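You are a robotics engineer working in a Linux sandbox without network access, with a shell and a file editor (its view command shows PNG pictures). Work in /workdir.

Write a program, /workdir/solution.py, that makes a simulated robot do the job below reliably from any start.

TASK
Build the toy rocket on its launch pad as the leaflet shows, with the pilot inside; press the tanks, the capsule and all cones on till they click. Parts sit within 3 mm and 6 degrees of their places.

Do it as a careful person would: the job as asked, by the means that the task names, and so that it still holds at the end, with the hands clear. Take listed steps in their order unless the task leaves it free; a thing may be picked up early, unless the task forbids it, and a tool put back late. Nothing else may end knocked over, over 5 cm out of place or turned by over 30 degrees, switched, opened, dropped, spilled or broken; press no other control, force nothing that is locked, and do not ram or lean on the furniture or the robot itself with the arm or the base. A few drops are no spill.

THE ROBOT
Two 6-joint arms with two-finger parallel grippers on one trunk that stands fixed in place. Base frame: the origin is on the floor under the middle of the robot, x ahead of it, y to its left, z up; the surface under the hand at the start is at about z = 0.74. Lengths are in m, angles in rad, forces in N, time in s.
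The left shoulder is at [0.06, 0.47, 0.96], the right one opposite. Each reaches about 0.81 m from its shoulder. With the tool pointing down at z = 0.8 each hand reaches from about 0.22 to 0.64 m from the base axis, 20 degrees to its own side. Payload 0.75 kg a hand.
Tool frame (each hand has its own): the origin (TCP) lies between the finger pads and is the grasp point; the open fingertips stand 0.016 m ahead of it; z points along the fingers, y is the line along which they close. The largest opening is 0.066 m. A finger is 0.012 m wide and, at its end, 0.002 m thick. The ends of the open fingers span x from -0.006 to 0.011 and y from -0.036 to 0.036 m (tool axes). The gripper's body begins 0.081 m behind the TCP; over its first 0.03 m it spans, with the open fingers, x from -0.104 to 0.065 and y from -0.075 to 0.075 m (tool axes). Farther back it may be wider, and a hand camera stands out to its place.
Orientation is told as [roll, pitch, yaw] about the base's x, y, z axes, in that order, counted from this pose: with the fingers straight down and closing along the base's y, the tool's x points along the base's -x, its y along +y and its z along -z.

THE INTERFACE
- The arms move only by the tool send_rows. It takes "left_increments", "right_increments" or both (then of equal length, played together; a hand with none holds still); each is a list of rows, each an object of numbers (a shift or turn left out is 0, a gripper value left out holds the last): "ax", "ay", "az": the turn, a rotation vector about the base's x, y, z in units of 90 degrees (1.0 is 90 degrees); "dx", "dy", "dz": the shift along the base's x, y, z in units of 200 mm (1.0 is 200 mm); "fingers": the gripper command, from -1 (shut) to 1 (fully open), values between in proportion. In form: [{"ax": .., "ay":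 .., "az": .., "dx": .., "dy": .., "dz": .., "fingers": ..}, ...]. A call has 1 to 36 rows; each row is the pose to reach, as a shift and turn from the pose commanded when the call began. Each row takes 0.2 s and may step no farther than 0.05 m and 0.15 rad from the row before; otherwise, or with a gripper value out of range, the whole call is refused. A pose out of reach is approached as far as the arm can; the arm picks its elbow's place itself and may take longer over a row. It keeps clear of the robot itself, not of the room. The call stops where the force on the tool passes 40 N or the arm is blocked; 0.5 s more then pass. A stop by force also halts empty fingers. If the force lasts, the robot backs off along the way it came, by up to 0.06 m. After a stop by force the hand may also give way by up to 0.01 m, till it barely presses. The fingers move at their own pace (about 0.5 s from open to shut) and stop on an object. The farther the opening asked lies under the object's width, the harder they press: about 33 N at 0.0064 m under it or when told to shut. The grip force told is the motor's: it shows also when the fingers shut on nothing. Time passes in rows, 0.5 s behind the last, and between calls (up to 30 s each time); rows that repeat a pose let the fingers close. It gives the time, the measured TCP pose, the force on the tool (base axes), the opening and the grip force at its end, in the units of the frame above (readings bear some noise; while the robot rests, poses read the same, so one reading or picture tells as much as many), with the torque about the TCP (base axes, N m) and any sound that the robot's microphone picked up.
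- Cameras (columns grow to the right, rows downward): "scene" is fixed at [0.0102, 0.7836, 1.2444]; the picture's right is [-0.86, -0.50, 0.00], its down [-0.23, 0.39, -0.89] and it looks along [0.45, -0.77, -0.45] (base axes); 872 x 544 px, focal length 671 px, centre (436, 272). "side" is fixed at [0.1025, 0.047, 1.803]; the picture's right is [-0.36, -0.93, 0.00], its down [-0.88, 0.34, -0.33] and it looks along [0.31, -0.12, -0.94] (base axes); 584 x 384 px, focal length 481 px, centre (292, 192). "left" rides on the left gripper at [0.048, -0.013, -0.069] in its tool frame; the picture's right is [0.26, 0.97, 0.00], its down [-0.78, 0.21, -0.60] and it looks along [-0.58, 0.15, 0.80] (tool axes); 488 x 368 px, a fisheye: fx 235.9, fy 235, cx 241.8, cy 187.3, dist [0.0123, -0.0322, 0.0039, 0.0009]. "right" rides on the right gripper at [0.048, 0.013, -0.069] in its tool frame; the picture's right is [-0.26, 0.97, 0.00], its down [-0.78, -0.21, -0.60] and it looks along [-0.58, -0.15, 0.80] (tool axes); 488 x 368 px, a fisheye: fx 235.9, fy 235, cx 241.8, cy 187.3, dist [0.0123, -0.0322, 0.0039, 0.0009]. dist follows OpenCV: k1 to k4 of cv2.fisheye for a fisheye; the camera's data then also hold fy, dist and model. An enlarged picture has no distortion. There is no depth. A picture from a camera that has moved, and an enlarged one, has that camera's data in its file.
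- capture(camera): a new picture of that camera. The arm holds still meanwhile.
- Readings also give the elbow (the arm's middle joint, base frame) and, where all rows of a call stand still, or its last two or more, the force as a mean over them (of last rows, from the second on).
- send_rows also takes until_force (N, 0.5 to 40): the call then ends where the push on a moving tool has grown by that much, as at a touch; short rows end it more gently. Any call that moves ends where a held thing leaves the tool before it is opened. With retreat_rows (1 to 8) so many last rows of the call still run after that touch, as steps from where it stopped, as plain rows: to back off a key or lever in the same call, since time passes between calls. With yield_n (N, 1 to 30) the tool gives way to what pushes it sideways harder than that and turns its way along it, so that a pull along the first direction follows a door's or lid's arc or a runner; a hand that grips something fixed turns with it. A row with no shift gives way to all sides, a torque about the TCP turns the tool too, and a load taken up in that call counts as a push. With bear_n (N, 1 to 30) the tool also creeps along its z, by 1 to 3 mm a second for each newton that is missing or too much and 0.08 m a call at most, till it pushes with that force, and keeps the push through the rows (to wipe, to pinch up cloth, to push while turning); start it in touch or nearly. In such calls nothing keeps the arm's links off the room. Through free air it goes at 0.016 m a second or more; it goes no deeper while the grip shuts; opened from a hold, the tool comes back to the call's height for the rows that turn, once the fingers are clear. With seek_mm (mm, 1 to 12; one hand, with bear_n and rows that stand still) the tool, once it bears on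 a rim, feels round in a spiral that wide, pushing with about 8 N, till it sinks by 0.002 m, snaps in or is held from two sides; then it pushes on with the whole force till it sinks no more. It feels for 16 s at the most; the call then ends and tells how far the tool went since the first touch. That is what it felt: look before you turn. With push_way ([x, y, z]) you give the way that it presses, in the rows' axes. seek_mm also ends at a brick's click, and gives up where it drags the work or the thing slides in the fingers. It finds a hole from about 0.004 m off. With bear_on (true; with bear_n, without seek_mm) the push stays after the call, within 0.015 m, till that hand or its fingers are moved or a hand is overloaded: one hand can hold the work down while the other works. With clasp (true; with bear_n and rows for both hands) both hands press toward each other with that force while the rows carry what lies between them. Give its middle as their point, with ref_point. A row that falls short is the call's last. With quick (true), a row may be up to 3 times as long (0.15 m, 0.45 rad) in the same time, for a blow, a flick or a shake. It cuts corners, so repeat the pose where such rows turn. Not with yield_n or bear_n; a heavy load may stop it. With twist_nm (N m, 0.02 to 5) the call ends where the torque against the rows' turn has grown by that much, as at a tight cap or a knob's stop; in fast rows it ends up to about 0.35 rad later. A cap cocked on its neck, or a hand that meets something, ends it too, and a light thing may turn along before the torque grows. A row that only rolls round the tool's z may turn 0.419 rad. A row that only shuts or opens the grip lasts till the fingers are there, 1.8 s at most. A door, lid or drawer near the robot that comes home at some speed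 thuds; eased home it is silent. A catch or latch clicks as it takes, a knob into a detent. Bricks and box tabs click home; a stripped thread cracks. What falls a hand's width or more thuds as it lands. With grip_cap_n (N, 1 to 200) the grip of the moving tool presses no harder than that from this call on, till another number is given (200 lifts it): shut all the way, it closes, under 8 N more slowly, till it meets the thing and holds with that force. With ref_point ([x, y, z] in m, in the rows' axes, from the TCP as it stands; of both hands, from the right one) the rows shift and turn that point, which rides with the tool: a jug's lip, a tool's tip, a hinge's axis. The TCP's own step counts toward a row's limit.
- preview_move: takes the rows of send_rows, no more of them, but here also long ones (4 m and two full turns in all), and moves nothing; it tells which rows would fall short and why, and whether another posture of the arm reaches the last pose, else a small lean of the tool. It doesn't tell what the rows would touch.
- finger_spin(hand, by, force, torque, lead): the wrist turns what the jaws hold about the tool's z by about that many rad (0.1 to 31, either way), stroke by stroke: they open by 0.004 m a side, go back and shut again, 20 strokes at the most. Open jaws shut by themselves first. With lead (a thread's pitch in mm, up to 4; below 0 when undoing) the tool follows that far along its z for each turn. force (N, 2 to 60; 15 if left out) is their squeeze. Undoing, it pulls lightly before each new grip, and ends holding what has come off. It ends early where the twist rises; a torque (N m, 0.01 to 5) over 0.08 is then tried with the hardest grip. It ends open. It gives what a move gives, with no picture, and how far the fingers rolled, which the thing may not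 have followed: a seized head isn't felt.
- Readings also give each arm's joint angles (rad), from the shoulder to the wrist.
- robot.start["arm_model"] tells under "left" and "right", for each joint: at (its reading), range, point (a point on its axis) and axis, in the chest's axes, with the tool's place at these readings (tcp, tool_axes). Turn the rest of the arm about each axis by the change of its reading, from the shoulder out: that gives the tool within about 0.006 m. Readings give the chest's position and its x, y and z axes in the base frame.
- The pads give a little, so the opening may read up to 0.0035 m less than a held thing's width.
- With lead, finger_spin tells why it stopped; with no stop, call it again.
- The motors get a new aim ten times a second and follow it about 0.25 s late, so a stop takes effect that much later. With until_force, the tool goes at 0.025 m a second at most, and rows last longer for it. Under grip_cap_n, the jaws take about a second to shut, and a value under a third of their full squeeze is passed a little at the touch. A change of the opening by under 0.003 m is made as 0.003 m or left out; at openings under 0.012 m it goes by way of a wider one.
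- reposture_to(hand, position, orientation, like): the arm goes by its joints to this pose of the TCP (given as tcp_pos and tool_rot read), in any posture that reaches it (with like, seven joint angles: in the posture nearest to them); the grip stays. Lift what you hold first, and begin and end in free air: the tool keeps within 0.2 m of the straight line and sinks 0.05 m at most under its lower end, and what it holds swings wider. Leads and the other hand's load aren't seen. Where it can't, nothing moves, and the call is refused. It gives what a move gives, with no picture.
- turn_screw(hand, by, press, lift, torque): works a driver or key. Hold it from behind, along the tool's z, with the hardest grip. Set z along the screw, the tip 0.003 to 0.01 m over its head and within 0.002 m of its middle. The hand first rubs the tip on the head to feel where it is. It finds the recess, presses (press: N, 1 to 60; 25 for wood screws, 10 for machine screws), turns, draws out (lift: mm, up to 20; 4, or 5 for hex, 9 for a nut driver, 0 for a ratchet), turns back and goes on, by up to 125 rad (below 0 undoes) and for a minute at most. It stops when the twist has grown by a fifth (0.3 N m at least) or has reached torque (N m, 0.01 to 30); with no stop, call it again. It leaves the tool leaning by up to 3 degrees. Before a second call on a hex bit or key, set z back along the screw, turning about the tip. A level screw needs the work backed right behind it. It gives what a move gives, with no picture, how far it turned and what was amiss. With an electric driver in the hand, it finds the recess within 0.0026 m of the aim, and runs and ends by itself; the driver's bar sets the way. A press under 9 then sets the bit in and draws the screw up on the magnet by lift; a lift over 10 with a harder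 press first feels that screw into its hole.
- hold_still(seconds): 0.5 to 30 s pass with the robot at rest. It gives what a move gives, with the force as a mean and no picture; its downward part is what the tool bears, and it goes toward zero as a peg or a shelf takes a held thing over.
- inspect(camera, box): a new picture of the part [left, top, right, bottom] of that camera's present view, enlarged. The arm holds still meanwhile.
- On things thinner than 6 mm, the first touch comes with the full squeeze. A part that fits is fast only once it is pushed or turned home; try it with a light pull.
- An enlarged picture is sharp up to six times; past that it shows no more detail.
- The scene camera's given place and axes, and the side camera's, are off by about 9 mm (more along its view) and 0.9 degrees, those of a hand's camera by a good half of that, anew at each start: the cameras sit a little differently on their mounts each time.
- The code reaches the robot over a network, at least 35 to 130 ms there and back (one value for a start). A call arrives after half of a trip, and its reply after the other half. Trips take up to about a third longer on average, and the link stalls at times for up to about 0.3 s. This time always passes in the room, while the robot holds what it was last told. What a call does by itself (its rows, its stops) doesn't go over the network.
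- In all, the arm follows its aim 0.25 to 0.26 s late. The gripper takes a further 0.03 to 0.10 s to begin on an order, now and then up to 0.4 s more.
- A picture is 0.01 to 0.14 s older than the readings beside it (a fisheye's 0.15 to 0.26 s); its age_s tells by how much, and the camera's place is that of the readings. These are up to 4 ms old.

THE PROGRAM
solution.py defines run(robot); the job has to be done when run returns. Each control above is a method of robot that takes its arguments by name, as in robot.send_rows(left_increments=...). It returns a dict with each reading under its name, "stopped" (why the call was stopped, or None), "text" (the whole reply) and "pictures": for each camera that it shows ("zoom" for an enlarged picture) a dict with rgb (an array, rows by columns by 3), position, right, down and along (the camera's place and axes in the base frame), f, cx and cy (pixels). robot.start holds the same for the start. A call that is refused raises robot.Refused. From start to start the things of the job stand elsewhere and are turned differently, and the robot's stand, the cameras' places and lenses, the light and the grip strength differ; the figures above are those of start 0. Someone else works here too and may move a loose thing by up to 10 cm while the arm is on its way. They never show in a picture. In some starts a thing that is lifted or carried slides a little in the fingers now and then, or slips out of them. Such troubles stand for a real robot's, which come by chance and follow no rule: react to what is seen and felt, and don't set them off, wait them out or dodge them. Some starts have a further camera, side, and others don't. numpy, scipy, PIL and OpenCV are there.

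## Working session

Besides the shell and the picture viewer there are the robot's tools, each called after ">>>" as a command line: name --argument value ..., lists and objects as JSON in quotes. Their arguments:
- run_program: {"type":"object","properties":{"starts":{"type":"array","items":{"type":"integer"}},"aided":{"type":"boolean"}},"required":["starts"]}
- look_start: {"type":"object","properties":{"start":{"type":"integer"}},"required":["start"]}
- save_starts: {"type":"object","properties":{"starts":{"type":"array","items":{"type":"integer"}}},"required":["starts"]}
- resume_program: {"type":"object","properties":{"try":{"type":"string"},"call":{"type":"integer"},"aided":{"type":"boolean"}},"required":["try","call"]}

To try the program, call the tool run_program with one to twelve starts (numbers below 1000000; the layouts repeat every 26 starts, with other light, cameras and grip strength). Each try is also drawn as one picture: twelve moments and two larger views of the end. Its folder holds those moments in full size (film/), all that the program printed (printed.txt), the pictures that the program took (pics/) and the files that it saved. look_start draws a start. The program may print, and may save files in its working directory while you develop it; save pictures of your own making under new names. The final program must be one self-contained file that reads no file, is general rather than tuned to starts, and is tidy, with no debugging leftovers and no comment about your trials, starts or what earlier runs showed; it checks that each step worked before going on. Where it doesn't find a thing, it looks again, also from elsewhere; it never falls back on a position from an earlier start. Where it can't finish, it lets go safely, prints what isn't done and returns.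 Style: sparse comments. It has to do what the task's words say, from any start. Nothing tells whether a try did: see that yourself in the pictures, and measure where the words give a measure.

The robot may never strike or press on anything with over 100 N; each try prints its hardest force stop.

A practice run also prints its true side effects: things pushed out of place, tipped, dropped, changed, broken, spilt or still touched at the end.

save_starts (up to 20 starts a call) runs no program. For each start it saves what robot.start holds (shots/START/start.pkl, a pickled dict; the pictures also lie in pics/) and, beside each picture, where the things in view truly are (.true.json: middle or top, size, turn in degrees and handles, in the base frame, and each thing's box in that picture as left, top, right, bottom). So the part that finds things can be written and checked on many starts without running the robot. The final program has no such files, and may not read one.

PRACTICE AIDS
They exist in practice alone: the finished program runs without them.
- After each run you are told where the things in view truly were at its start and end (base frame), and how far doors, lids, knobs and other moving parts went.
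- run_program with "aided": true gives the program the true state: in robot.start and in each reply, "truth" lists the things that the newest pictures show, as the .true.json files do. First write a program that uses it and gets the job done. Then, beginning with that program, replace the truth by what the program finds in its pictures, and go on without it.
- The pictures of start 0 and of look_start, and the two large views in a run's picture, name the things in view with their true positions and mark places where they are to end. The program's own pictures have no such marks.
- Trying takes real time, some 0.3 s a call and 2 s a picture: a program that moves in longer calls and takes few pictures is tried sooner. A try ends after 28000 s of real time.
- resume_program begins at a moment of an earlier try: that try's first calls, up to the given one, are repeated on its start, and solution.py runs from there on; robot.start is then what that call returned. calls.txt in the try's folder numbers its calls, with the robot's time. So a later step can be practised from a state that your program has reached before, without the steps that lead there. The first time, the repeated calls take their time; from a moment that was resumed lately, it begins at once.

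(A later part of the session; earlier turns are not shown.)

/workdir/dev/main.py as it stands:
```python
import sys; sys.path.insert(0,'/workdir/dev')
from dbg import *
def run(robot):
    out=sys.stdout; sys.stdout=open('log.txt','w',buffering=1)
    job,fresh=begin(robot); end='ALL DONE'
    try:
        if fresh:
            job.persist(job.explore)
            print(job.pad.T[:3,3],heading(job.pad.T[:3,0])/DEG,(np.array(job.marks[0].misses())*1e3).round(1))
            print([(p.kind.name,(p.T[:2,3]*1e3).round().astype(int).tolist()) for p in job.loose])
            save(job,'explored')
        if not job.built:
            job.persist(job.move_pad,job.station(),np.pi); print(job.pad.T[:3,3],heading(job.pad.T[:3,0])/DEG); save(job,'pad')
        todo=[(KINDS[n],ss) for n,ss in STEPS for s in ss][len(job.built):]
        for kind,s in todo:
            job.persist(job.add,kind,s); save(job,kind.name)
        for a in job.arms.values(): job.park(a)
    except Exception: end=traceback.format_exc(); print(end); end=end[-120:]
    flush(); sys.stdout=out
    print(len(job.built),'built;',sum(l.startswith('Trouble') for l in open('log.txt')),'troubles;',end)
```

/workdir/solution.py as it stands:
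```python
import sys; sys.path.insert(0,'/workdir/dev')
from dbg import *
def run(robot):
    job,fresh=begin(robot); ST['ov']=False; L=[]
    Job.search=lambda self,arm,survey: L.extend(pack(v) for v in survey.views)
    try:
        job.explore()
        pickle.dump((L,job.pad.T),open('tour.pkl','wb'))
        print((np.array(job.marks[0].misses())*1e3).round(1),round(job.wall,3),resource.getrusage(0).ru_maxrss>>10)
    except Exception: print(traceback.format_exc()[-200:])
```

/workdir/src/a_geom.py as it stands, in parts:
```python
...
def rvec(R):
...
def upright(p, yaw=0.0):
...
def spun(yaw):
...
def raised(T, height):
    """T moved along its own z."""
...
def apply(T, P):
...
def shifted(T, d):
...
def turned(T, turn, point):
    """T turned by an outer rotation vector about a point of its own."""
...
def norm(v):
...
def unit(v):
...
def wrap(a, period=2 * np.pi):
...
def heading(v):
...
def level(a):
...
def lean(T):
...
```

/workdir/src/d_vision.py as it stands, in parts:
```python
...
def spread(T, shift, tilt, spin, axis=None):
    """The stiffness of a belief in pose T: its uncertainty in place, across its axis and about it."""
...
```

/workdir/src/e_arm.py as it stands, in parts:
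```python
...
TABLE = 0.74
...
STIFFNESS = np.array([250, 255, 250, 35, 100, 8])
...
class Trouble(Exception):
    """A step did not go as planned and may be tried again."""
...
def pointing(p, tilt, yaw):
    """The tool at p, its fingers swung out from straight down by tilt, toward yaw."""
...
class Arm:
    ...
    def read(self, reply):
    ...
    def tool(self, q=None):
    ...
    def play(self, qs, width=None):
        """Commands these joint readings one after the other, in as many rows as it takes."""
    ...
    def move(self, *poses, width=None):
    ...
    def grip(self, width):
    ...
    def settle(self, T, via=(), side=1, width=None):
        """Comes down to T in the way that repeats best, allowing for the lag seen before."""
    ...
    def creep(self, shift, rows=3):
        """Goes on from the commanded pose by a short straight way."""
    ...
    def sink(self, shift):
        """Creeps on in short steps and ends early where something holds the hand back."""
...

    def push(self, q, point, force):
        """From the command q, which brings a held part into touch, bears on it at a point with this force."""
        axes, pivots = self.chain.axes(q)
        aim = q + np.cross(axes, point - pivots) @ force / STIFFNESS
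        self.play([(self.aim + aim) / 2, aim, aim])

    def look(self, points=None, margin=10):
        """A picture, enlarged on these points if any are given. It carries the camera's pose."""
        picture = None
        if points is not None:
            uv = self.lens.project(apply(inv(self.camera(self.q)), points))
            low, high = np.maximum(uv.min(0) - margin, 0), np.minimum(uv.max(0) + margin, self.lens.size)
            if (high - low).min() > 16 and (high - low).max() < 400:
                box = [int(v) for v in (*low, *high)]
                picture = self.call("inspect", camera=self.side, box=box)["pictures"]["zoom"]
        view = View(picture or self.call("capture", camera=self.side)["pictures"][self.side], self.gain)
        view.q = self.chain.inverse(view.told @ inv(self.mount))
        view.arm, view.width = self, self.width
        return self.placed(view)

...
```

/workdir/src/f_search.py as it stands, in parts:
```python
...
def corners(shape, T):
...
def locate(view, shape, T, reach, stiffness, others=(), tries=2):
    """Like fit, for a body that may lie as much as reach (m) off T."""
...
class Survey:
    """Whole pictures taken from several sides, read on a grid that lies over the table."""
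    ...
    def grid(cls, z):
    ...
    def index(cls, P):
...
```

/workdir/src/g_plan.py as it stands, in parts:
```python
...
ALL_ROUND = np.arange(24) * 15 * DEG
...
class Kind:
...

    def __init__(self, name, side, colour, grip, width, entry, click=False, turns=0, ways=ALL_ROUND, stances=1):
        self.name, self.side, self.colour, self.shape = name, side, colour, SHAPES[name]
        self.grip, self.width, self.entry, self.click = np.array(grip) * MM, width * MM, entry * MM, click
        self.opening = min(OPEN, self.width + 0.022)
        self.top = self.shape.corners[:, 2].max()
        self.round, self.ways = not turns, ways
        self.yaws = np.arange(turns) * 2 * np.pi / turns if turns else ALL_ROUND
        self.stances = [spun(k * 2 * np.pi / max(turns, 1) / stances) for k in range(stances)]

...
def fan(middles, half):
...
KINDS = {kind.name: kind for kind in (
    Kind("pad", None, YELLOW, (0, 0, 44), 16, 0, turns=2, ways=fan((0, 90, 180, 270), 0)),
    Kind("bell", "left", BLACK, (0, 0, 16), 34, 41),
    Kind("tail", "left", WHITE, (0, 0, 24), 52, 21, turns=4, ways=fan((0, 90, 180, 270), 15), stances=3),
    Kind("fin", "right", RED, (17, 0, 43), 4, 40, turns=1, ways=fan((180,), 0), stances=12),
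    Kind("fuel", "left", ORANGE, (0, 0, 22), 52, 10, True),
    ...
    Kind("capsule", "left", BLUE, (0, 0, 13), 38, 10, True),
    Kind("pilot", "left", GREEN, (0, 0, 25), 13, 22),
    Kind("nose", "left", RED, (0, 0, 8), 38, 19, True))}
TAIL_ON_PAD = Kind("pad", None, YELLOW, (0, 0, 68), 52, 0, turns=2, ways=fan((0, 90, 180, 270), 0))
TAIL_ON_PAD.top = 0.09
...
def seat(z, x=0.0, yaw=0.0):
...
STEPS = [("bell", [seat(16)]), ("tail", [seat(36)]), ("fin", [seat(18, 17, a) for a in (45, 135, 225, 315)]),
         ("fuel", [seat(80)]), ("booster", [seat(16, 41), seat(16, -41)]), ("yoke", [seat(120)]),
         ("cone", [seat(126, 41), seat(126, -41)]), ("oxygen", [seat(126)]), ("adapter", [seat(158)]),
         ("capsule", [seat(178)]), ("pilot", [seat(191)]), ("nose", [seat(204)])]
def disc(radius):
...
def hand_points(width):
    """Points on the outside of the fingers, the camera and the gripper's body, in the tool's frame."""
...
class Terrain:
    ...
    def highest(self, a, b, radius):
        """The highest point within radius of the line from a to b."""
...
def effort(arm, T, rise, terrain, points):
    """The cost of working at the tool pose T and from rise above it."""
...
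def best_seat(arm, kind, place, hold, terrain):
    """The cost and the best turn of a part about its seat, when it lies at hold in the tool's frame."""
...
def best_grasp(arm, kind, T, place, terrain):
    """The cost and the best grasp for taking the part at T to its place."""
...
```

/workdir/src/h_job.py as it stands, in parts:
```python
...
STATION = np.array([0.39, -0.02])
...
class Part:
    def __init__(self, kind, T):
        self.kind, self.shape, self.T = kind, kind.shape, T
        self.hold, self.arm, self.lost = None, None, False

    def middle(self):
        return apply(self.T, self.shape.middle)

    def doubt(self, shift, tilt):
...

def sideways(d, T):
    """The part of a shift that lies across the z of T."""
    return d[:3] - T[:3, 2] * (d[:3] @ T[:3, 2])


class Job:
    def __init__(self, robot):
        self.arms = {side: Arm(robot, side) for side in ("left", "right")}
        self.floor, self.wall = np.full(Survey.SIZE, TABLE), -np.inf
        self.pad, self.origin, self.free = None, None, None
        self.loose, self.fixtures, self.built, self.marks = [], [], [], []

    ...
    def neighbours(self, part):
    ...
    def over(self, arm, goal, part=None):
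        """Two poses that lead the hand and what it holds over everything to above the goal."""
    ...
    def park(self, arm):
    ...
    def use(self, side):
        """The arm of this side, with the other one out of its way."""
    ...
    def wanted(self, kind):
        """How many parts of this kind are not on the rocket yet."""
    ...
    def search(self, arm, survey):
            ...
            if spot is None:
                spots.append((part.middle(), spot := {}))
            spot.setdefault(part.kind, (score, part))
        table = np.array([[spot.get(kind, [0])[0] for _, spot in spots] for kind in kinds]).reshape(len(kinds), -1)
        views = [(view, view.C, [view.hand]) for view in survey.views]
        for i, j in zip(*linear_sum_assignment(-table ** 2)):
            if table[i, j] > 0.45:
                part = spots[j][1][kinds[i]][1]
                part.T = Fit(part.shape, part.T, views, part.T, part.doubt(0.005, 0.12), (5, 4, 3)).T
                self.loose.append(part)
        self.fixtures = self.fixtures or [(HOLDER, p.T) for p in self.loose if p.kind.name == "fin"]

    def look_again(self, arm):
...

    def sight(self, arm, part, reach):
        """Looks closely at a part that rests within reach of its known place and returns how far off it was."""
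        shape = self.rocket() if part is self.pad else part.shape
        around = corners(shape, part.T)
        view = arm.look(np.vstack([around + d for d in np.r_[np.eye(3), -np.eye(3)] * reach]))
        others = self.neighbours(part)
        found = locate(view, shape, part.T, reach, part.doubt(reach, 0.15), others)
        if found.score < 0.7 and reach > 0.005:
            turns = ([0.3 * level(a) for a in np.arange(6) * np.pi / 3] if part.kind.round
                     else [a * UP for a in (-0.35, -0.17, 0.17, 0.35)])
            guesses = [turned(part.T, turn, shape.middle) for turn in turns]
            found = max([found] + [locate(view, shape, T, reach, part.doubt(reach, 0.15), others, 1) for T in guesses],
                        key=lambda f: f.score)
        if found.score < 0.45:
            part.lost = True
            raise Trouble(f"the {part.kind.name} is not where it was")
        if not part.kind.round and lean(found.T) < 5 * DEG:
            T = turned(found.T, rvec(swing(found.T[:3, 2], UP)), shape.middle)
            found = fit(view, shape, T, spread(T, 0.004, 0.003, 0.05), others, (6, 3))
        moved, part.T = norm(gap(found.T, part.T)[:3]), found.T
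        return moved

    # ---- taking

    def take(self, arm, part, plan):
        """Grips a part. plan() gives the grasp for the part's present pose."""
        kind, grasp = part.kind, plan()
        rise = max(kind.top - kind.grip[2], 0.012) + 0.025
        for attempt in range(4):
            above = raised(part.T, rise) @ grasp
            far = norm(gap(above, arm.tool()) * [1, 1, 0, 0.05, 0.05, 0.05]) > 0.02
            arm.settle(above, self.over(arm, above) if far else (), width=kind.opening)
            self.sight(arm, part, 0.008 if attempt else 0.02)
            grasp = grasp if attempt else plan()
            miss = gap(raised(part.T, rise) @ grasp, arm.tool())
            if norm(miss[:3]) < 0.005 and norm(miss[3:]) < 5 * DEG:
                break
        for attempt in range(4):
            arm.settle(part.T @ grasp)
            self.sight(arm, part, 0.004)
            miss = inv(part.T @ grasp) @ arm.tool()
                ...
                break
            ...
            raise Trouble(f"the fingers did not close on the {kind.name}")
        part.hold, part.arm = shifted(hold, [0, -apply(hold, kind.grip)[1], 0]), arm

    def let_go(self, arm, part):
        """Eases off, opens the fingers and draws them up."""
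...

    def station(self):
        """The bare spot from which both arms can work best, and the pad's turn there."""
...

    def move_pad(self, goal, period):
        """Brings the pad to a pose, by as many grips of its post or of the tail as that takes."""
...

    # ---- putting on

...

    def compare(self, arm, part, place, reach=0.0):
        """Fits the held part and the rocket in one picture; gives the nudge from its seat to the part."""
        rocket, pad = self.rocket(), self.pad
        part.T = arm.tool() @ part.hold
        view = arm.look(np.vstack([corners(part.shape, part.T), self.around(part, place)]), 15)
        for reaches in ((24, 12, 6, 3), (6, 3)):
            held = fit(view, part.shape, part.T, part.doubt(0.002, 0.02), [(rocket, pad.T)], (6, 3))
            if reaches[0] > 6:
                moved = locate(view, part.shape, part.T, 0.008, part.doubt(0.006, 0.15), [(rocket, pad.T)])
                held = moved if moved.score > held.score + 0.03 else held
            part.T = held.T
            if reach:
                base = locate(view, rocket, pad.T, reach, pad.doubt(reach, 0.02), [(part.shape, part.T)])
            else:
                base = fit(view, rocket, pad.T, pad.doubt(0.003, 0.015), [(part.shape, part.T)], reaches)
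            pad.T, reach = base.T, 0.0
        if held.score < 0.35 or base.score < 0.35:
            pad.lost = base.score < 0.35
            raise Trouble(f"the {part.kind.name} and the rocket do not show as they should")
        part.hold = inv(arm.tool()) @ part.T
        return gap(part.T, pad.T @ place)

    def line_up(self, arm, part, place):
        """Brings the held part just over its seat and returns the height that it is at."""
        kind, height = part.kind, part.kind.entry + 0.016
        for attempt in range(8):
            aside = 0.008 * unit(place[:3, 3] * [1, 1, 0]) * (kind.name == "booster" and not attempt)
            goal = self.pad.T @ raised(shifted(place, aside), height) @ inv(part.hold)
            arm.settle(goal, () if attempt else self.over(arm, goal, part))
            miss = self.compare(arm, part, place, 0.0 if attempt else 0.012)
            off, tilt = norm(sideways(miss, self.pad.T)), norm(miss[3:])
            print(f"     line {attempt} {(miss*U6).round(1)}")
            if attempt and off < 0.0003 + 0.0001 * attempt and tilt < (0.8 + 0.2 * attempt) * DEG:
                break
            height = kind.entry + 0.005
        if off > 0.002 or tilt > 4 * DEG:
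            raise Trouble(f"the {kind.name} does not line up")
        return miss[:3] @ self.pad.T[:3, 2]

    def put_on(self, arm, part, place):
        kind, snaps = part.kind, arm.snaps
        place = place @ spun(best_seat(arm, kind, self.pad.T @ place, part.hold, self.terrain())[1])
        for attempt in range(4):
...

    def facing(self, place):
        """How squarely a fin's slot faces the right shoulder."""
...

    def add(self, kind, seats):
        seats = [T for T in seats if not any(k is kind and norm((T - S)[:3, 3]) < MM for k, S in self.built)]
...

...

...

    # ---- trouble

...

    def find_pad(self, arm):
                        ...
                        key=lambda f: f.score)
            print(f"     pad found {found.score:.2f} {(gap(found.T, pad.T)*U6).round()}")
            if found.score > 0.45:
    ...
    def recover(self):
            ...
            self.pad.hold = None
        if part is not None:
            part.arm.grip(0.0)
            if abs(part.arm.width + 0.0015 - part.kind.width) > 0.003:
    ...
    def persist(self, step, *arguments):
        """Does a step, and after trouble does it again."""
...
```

View /workdir/v/a.png

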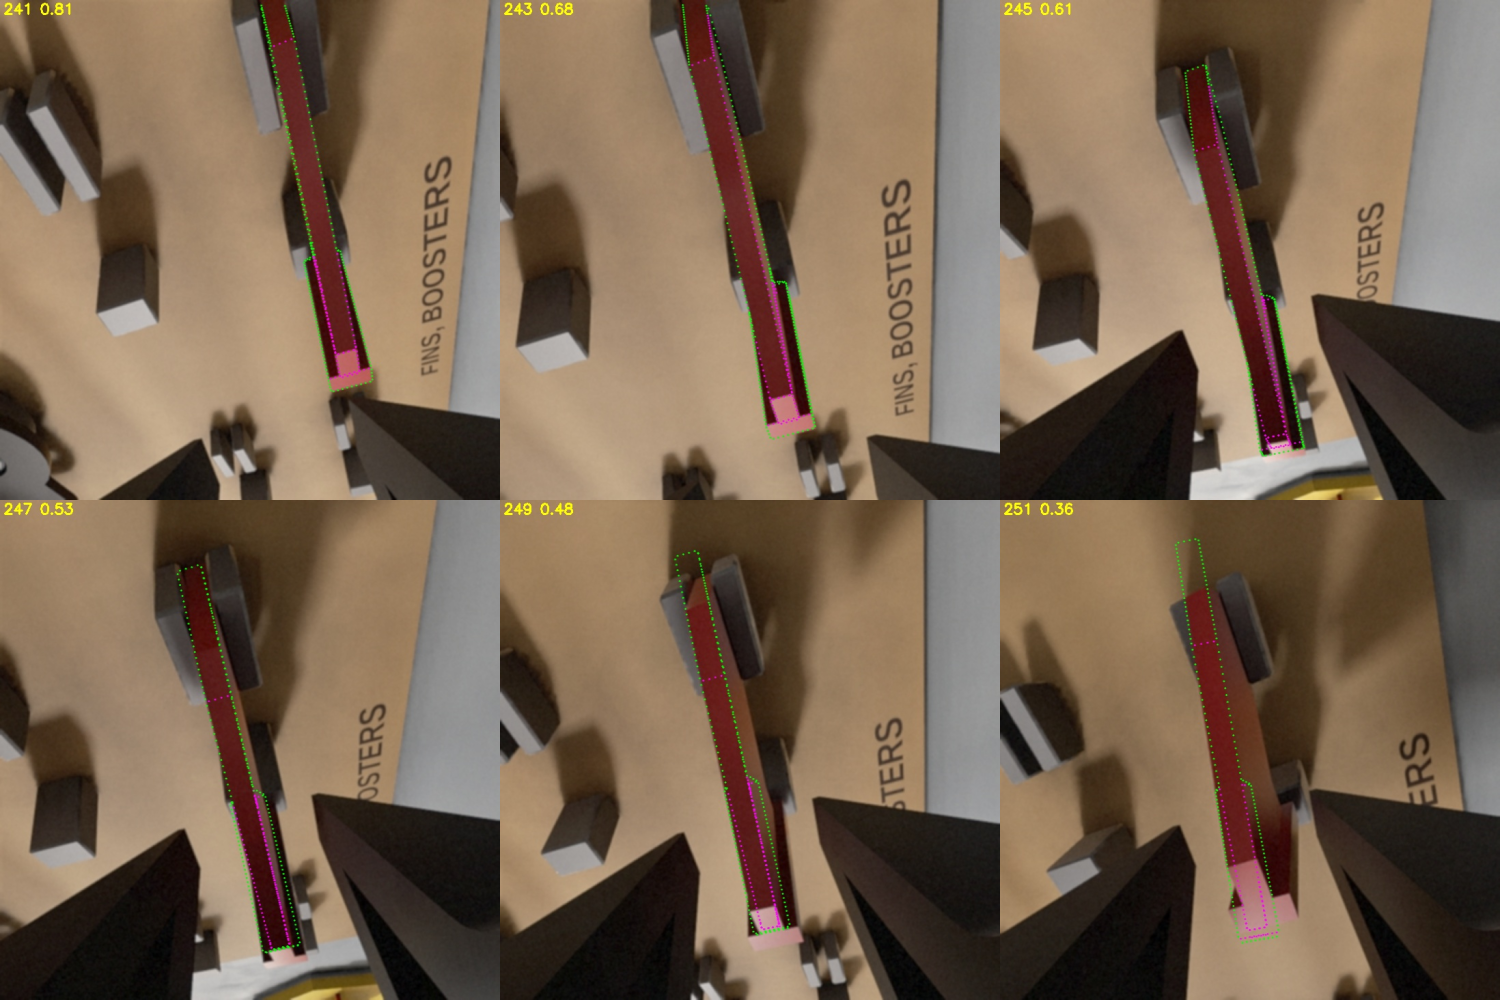

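```bash
cd /workdir; cp -r src /tmp/src_bak1; python - <<'E'
def sub(p,a,b,new):
    s=open(p).read(); i=s.index(a); j=s.index(b,i) if b else len(s); open(p,'w').write(s[:i]+new+s[j:])
def rep(p,a,b):
    s=open(p).read(); assert a in s,a; open(p,'w').write(s.replace(a,b))
J='src/h_job.py'; A='src/e_arm.py'; G='src/g_plan.py'
sub(A,'    def push(self','    def look(self','''    def push(self, q, point, *forces):
        """From the command q, which brings a held part into touch, bears on it at a point with these forces."""
        axes, pivots = self.chain.axes(q)
        aims = [q + np.cross(axes, point - pivots) @ force / STIFFNESS for force in forces]
        self.play([(self.aim + aims[0]) / 2, *aims, aims[-1]])

    def wiggle(self, point, down):
        """Bears lightly on a held part that has caught, and leans it to all sides in turn."""
        touch = self.q + self.lag * [0, 1, 1, 0, 0, 0]
        sides = [5 * np.sin(np.pi * k / 26) ** 0.5 * level(k * np.pi / 6) for k in range(1, 26)]
        self.push(touch, point, *(5 * down + side for side in sides), 5 * down)

''')
rep(G,'''    def __init__(self, name, side, colour, grip, width, entry, click=False, turns=0, ways=ALL_ROUND, stances=1):''',
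'''    def __init__(self, name, side, colour, grip, width, entry, click=False, drop=3, turns=0, ways=ALL_ROUND, stances=1):''')
rep(G,'''        self.opening = min''','''        self.drop = drop * MM
        self.opening = min''')
rep(G,'(17, 0, 43), 4, 40, turns=1','(17, 0, 43), 4, 40, drop=27, turns=1')
rep(G,'(0, 0, 25), 13, 22)','(0, 0, 25), 13, 21, drop=7)')
rep(G,'(0, 0, 68), 52, 0, turns=2, ways=fan((0, 90, 180, 270), 0))','(0, 0, 68), 52, 0, turns=2, ways=fan((0, 90, 180, 270), 15))')
rep(J,'self.hold, self.arm, self.lost = None, None, False','self.arm, self.hold, self.gripped, self.seat, self.snaps, self.lost = None, None, None, None, 0, False')
rep(J,'''    def middle(self):''','''    def clicked(self):
        return self.arm.snaps > self.snaps

    def middle(self):''')
rep(J,'''                part.T = Fit(part.shape, part.T, views, part.T, part.doubt(0.005, 0.12), (5, 4, 3)).T
''','''                part.T = max((Fit(part.shape, part.T, views, part.T, part.doubt(0.005, tilt), (5, 4, 3))
                              for tilt in (0.005, 0.12)), key=lambda f: f.score - 0.03 * (lean(f.T) > 2 * DEG)).T
''')
sub(J,'    def sight(self, arm, part, reach):','    # ---- taking','''    def sight(self, arm, part, reach):
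        """Looks closely at a part that rests within reach of its known place."""
        shape = self.rocket() if part is self.pad else part.shape
        around = corners(shape, part.T)
        view = arm.look(np.vstack([around + d for d in np.r_[np.eye(3), -np.eye(3)] * reach]))
        others = self.neighbours(part)
        still = spread(part.T, reach / 2, 0.01, 0.01 if part.kind.round else 5 * reach)
        found = locate(view, shape, part.T, reach, still, others)
        if found.score < 0.7:
            turns = ([0.3 * level(a) for a in np.arange(6) * np.pi / 3] if part.kind.round
                     else [a * UP for a in (-0.35, -0.17, 0.17, 0.35)])
            guesses = [part.T] + [turned(part.T, turn, shape.middle) for turn in turns if reach > 0.005]
            other = max((locate(view, shape, T, reach, part.doubt(reach, 0.15), others, 1) for T in guesses),
                        key=lambda f: f.score)
            found = other if other.score > found.score + 0.04 else found
        print(f"     sight {part.kind.name} {found.score:.2f} {(gap(found.T, part.T)*U6).round(1)}")  # dbg
        if found.score < 0.45:
            part.lost = True
            raise Trouble(f"the {part.kind.name} is not where it was")
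        part.T = found.T

''')
rep(J,'''        part.hold, part.arm = shifted(hold, [0, -apply(hold, kind.grip)[1], 0]), arm
''','''        part.hold = part.gripped = shifted(hold, [0, -apply(hold, kind.grip)[1], 0])
        part.arm, part.snaps = arm, arm.snaps
''')
sub(J,'    def move_pad(self','    # ---- putting on','''    def plan_move(self, way, turn):
        """The arm, grasp and path that take the pad easiest and farthest by this way and turn."""
        pad, terrain, options = self.pad, self.terrain(self.pad), []
        points = hand_points(pad.kind.opening)
        for arm in self.arms.values():
            grasps = [pad.kind.grasp(tilt * DEG, w) for tilt in range(10, 55, 8) for w in pad.kind.ways]
            firsts = [effort(arm, pad.T @ grasp, 0.04, terrain, points) for grasp in grasps]
            for k in np.argsort(firsts)[:24]:
                for s, t in itertools.product((1, 0.5) if norm(way) > 0.04 else (1,), (1, 0.5, 0.25, 0)):
                    if t == 0 and norm(way) < 0.04:
                        continue
                    path = [shifted(pad.T, f * s * way) @ spun(f * t * turn) for f in np.arange(1, 7) / 6]
                    cost = max(effort(arm, T @ grasps[k], 0.04, terrain, points) for T in path[1::2])
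                    left = 60 * (1 - s) * norm(way) + 3 * (1 - t) * abs(turn) + 3 * (s * t < 1)
                    options.append((firsts[k] + cost + left, arm, grasps[k], path))
        print(f"     move {min(o[0] for o in options):.1f} {way.round(3)} {turn/DEG:.0f}")  # dbg
        return min(options, key=lambda o: o[0])[1:]

    def move_pad(self, goal, period):
        """Brings the pad to a pose, by as many grips of its post or of the tail as that takes."""
        pad = self.pad
        pad.kind = TAIL_ON_PAD if self.built else KINDS["pad"]
        for _ in range(8):
            way = (goal[:3, 3] - pad.T[:3, 3]) * [1, 1, 0]
            turn = wrap(heading(goal[:3, 0]) - heading(pad.T[:3, 0]), period)
            if norm(way) < 0.015 and abs(turn) < 8 * DEG:
                return
            arm, grasp, path = self.plan_move(way, turn)
            self.take(self.use(arm.side), pad, lambda: grasp)
            lift = self.terrain(pad).highest(pad.T[:3, 3], path[-1][:3, 3], 0.075) - TABLE + 0.035
            lift = 0.006 if self.built else min(lift, 0.07)
            carried = [shifted(T, lift * UP) @ inv(pad.hold) for T in (pad.T, *path)]
            arm.move(*carried, shifted(carried[-1], -(lift + 0.004) * UP))
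            pad.T = arm.tool() @ pad.hold
            pad.T = upright([*pad.T[:2, 3], path[-1][2, 3]], heading(pad.T[:3, 0]))
            self.let_go(arm, pad)
            self.sight(arm, pad, 0.02)
        raise Trouble("the launch pad does not get to its place")

''')
sub(J,'    def compare(self','    def facing(self','''    def compare(self, arm, part, place, reach=0.0):
        """Fits the held part and the rocket in one picture; gives the part's pose in the frame of its seat."""
        rocket, pad = self.rocket(), self.pad
        part.T = arm.tool() @ part.hold
        view = arm.look(np.vstack([corners(part.shape, part.T), self.around(part, place)]), 15)
        for reaches in ((24, 12, 6, 3), (6, 3)):
            behind = [(rocket, pad.T)]
            held = fit(view, part.shape, arm.tool() @ part.gripped, part.doubt(0.002, 0.02), behind, (6, 3), part.T)
            if reaches[0] > 6:
                slid = locate(view, part.shape, part.T, 0.008, part.doubt(0.006, 0.15), behind)
                if slid.score > held.score + 0.03:
                    held, part.gripped = slid, inv(arm.tool()) @ slid.T
            part.T = held.T
            if reach:
                base = locate(view, rocket, pad.T, reach, pad.doubt(reach, 0.02), [(part.shape, part.T)])
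            else:
                base = fit(view, rocket, pad.T, pad.doubt(0.003, 0.015), [(part.shape, part.T)], reaches)
            pad.T, reach = base.T, 0.0
        print(f"       {held.score:.2f} {base.score:.2f} {(gap(inv(pad.T @ place) @ part.T, np.eye(4))*U6).round(1)} {arm.force}")  # dbg
        if held.score < 0.35 or base.score < 0.35:
            pad.lost = base.score < 0.35
            raise Trouble(f"the {part.kind.name} and the rocket do not show as they should")
        part.hold = inv(arm.tool()) @ part.T
        return inv(pad.T @ place) @ part.T

    def line_up(self, arm, part, place, first):
        """Brings the held part just over its seat, at first by way of a look from above the rocket."""
        kind = part.kind
        aside = 0.008 * unit(place[:3, 3] * [1, 1, 0]) * (kind.name == "booster")
        stages = [raised(shifted(place, aside), kind.entry + 0.016)]
        over_top = self.rocket().corners[:, 2].max() - stages[0][2, 3]
        if first and over_top > 0:
            stages.insert(0, raised(stages[0], over_top + 0.02))
        for k, stage in enumerate(stages):
            goal = self.pad.T @ stage @ inv(part.hold)
            arm.settle(goal, self.over(arm, goal, part) if first and not k else ())
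            self.compare(arm, part, place, 0.012)
        for attempt in range(8):
            arm.settle(self.pad.T @ raised(place, kind.entry + 0.005) @ inv(part.hold))
            miss = self.compare(arm, part, place)
            if norm(miss[:2, 3]) < 0.0006 + 0.00015 * attempt and norm(rvec(miss[:3, :3])) < (1 + 0.3 * attempt) * DEG:
                break
        return miss[2, 3]

    def lower(self, arm, part, place, height, goal):
        """Lowers the held part to under the goal height, working it past whatever it catches on."""
        down = -self.pad.T[:3, 2]
        for attempt in range(3):
            if attempt:
                print("     wiggle")  # dbg
                arm.wiggle(apply(part.T, part.kind.grip), down)
            else:
                arm.sink((height - max(goal - 0.004, -0.001)) * down)
            height = self.compare(arm, part, place)[2, 3]
            if height < goal or part.clicked():
                break
        return height

    def press(self, arm, part):
        """Pushes the held part down ever harder till it clicks."""
        touch, point, down = arm.q + arm.lag, part.T[:3, 3], -self.pad.T[:3, 2]
        for force in (10, 16, 22, 28, 33):
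            if part.clicked():
                break
            arm.push(touch, point, force * down)
            print(f"     push {force} {arm.force}")  # dbg
        arm.play([touch, touch])

    def put_on(self, arm, part, place):
        kind = part.kind
        place = place @ spun(best_seat(arm, kind, self.pad.T @ place, part.hold, self.terrain())[1])
        for attempt in range(3):
            height = self.line_up(arm, part, place, not attempt)
            print("     enter")  # dbg
            height = self.lower(arm, part, place, height, kind.entry - 0.003)
            if height < kind.entry - 0.003:
                print("     down")  # dbg
                height = self.lower(arm, part, place, height, kind.drop)
            if height < max(kind.drop + 0.002, kind.entry - 0.02):
                break
            arm.creep((kind.entry + 0.03 - height) * UP, 5)
        else:
            raise Trouble(f"the {kind.name} does not go in")
        part.seat = place
        for attempt in range(3 * kind.click):
            if attempt and not part.clicked():
                arm.wiggle(part.T[:3, 3], -self.pad.T[:3, 2])
            if not part.clicked():
                self.press(arm, part)
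        self.let_go(arm, part)

    def check(self, arm, part):
        """Looks, if need be from several sides, how far above its seat a part that was let go has come to rest."""
        rocket, pad, place = self.rocket(), self.pad, part.seat
        for side in (0, 0.6, -0.6):
            way = heading(pad.T[:3, 3] - arm.chain.shoulder) + side
            top = apply(pad.T @ place, part.kind.top * UP)
            spot = pointing(top - 0.045 * level(way), 30 * DEG, way)
            spot[2, 3] = z = max(top[2], self.terrain().highest(top, spot[:3, 3] - 0.05 * level(way), 0.06)) + 0.04
            arm.move(shifted(arm.tool(), max(z + 0.02 - arm.tool()[2, 3], 0) * UP), spot)
            view = arm.look(self.around(part, place), 15)
            base = locate(view, rocket, pad.T, 0.008, pad.doubt(0.008, 0.02), [(part.shape, pad.T @ place)])
            if base.score < 0.35:
                continue
            pad.T, T = base.T, base.T @ place
            sliding = spread(T, 0.0003, 0.012, 0.008 if part.kind.round else 0.05)
            sliding[:3, :3] -= 0.999 * np.outer(T[:3, 2], T[:3, 2]) * sliding[0, 0]
            found = max((fit(view, part.shape, raised(T, z), sliding, [(rocket, base.T)], (10, 5, 3))
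                         for z in np.arange(0, part.kind.entry + 0.001, 0.004)), key=lambda f: f.score)
            print(f"     check {(gap(inv(T)@found.T,np.eye(4))*U6).round(1)} {base.score:.2f} {found.score:.2f}")  # dbg
            if found.score > 0.35:
                part.T = found.T
                return (inv(T) @ found.T)[2, 3]
        if base.score < 0.35:
            pad.lost = True
            raise Trouble("the rocket is not where it was")
        part.seat, part.lost = None, True
        raise Trouble(f"the {part.kind.name} is not on the rocket")

''')
sub(J,'    def add(self, kind','    # ---- trouble','''    def fetch(self, kind, seats):
        """Takes a part of this kind, unless one is in the hand, and puts it on the handiest free seat."""
        seats = [T for T in seats if not any(k is kind and norm((T - S)[:3, 3]) < MM for k, S in self.built)]
        part = self.held()
        if part is None and kind.name == "fin" and max(map(self.facing, seats)) < 0.5:
            self.move_pad(self.station(seats), 2 * np.pi)
        place, arm = max(seats, key=self.facing), self.use(kind.side)

        def plan(part):
            return best_grasp(arm, kind, part.T, self.pad.T @ place, self.terrain(part))

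        if part is None:
            if not any(p.kind is kind and not p.lost for p in self.loose):
                self.look_again(arm)
            parts = [p for p in self.loose if p.kind is kind and not p.lost]
            if not parts:
                raise Trouble(f"no {kind.name} is in sight")
            part = min(parts, key=lambda p: plan(p)[0] if norm(gap(p.T, self.pad.T)[:2]) > 0.06 else 0)
            self.take(arm, part, lambda: plan(part)[1])
        self.put_on(arm, part, place)
        return part

    def add(self, kind, seats):
        part = next((p for p in self.loose if p.seat is not None), None) or self.fetch(kind, seats)
        height, place = self.check(part.arm, part), part.seat
        part.seat = None
        if height > 0.004 and not (kind.click and part.clicked()):
            raise Trouble(f"the {kind.name} is not down")
        if kind.click and not part.clicked():
            self.undone.append(f"the {kind.name} did not click")
        self.loose.remove(part)
        self.built.append((kind, place))

''')
sub(J,'    def station(self):','    def plan_move','''    def station(self, slots=()):
        """The bare spot where both arms can work best, with the pegs across the right arm and these slots toward it."""
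        room = self.free & (self.terrain(self.pad).height <= TABLE + 0.001)
        room = cv2.erode(room.astype(np.uint8), disc(0.084)) > 0
        room[Survey.index(self.pad.T[:3, 3])] = True
        spots = Survey.grid(TABLE)[room]
        spot = self.pad.T[:3, 3] if self.built else spots[np.linalg.norm(spots[:, :2] - STATION, axis=1).argmin()]
        toward = self.arms["right"].chain.shoulder - spot
        return max((upright(spot, heading(toward) + a) for a in (np.pi / 2, -np.pi / 2)),
                   key=lambda T: sum(toward @ (T @ S)[:3, 0] for S in slots))

''')
rep(J,'self.loose, self.fixtures, self.built, self.marks = [], [], [], []','self.loose, self.fixtures, self.built, self.marks, self.undone = [], [], [], [], []')
rep(J,'''        if part is not None:
            part.arm.grip(0.0)''','''        if part is not None and (part.seat is not None or part.kind.click and part.clicked()):
            part.seat = part.bound
            self.let_go(part.arm, part)
        elif part is not None:
            part.arm.grip(0.0)''')
rep(J,'''        place = place @ spun(best_seat''','''        part.bound = place = place @ spun(best_seat''')
rep(J,'''(gap(found.T, pad.T)*U6).round()}")''','''(gap(found.T, pad.T)*U6).round()}")  # dbg''')
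s=open(J).read()
import re
s=s.replace('''def sideways(d, T):
    """The part of a shift that lies across the z of T."""
    return d[:3] - T[:3, 2] * (d[:3] @ T[:3, 2])


''','')
s+='''
    def set_down(self, part):
        """Puts a held part on the nearest bare spot of the table."""
        arm = part.arm
        room = cv2.erode((self.free & (self.terrain().height <= TABLE + 0.001)).astype(np.uint8), disc(0.045)) > 0
        spots = Survey.grid(TABLE)[room]
        spot = spots[np.linalg.norm(spots[:, :2] - [0.33, 0.2 * arm.sign], axis=1).argmin()]
        part.T = upright(spot, heading((arm.tool() @ part.hold)[:3, 0]))
        goal = part.T @ inv(part.hold)
        arm.settle(goal, self.over(arm, goal, part))
        self.let_go(arm, part)

    def leave(self):
        """Lets go of what is still held and takes both hands away."""
        if self.held() is not None:
            self.set_down(self.held())
        for arm in self.arms.values():
            self.park(arm)


def run(robot):
    job = Job(robot)
    try:
        job.persist(job.explore)
        job.persist(job.move_pad, job.station(), np.pi)
        for name, seats in STEPS:
            for _ in seats:
                job.persist(job.add, KINDS[name], seats)
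    except Trouble as trouble:
        missing = [name for name, _ in STEPS if job.wanted(KINDS[name])]
        job.undone.append(f"{trouble}; still to go on: {', '.join(missing)}")
    try:
        job.persist(job.leave)
    except Trouble as trouble:
        job.undone.append(f"the hands may not be clear, as {trouble}")
    print("Not done: " + "; ".join(job.undone) + "." if job.undone else "The rocket is built.")
'''
open(J,'w').write(s)
E
cat > build.py <<'E'
import glob
head='''"""Builds the toy rocket on its launch pad.

The hand cameras find the parts by fitting their outlines, the pad serves to calibrate the arms, and each
part is lined up with its seat in pictures that show both before it is lowered and pressed home.
"""
'''
s=head+''.join(open(f).read() for f in sorted(glob.glob('/workdir/src/*.py')))
s=''.join(l for l in s.splitlines(True) if not l.rstrip().endswith('# dbg'))
open('/workdir/solution.py','w').write(s); compile(s,'solution.py','exec'); print(len(s.splitlines()),'lines')
E
sed -i 's/^from dbg import \*/from dbg import */; ' dev/main.py; python - <<'E'
p='/workdir/dev/main.py'; s=open(p).read()
s=s.replace("        for a in job.arms.values(): job.park(a)\n","        job.persist(job.leave); print(job.undone); end+=str(job.undone)\n")
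open(p,'w').write(s)
E
python build.py; cp dev/main.py solution.py; python -c "import solution; print(solution.run)"; df -h /workdir | tail -1; du -sh runs
```

```text
1758 lines
<function run at 0x7f5e3fe94a40>
/dev/vda        252G  3.2G   78G   4% /
1.5G	runs
```

```bash
cd /workdir; python - <<'E'
p='src/h_job.py'; s=open(p).read()
s=s.replace('''        self.arm, self.hold, self.gripped, self.seat, self.snaps, self.lost = None, None, None, None, 0, False
''','''        self.arm = self.hold = self.gripped = self.bound = self.seat = None
        self.snaps, self.lost = 0, False
''')
open(p,'w').write(s)
E
```

```text
(no output)
```

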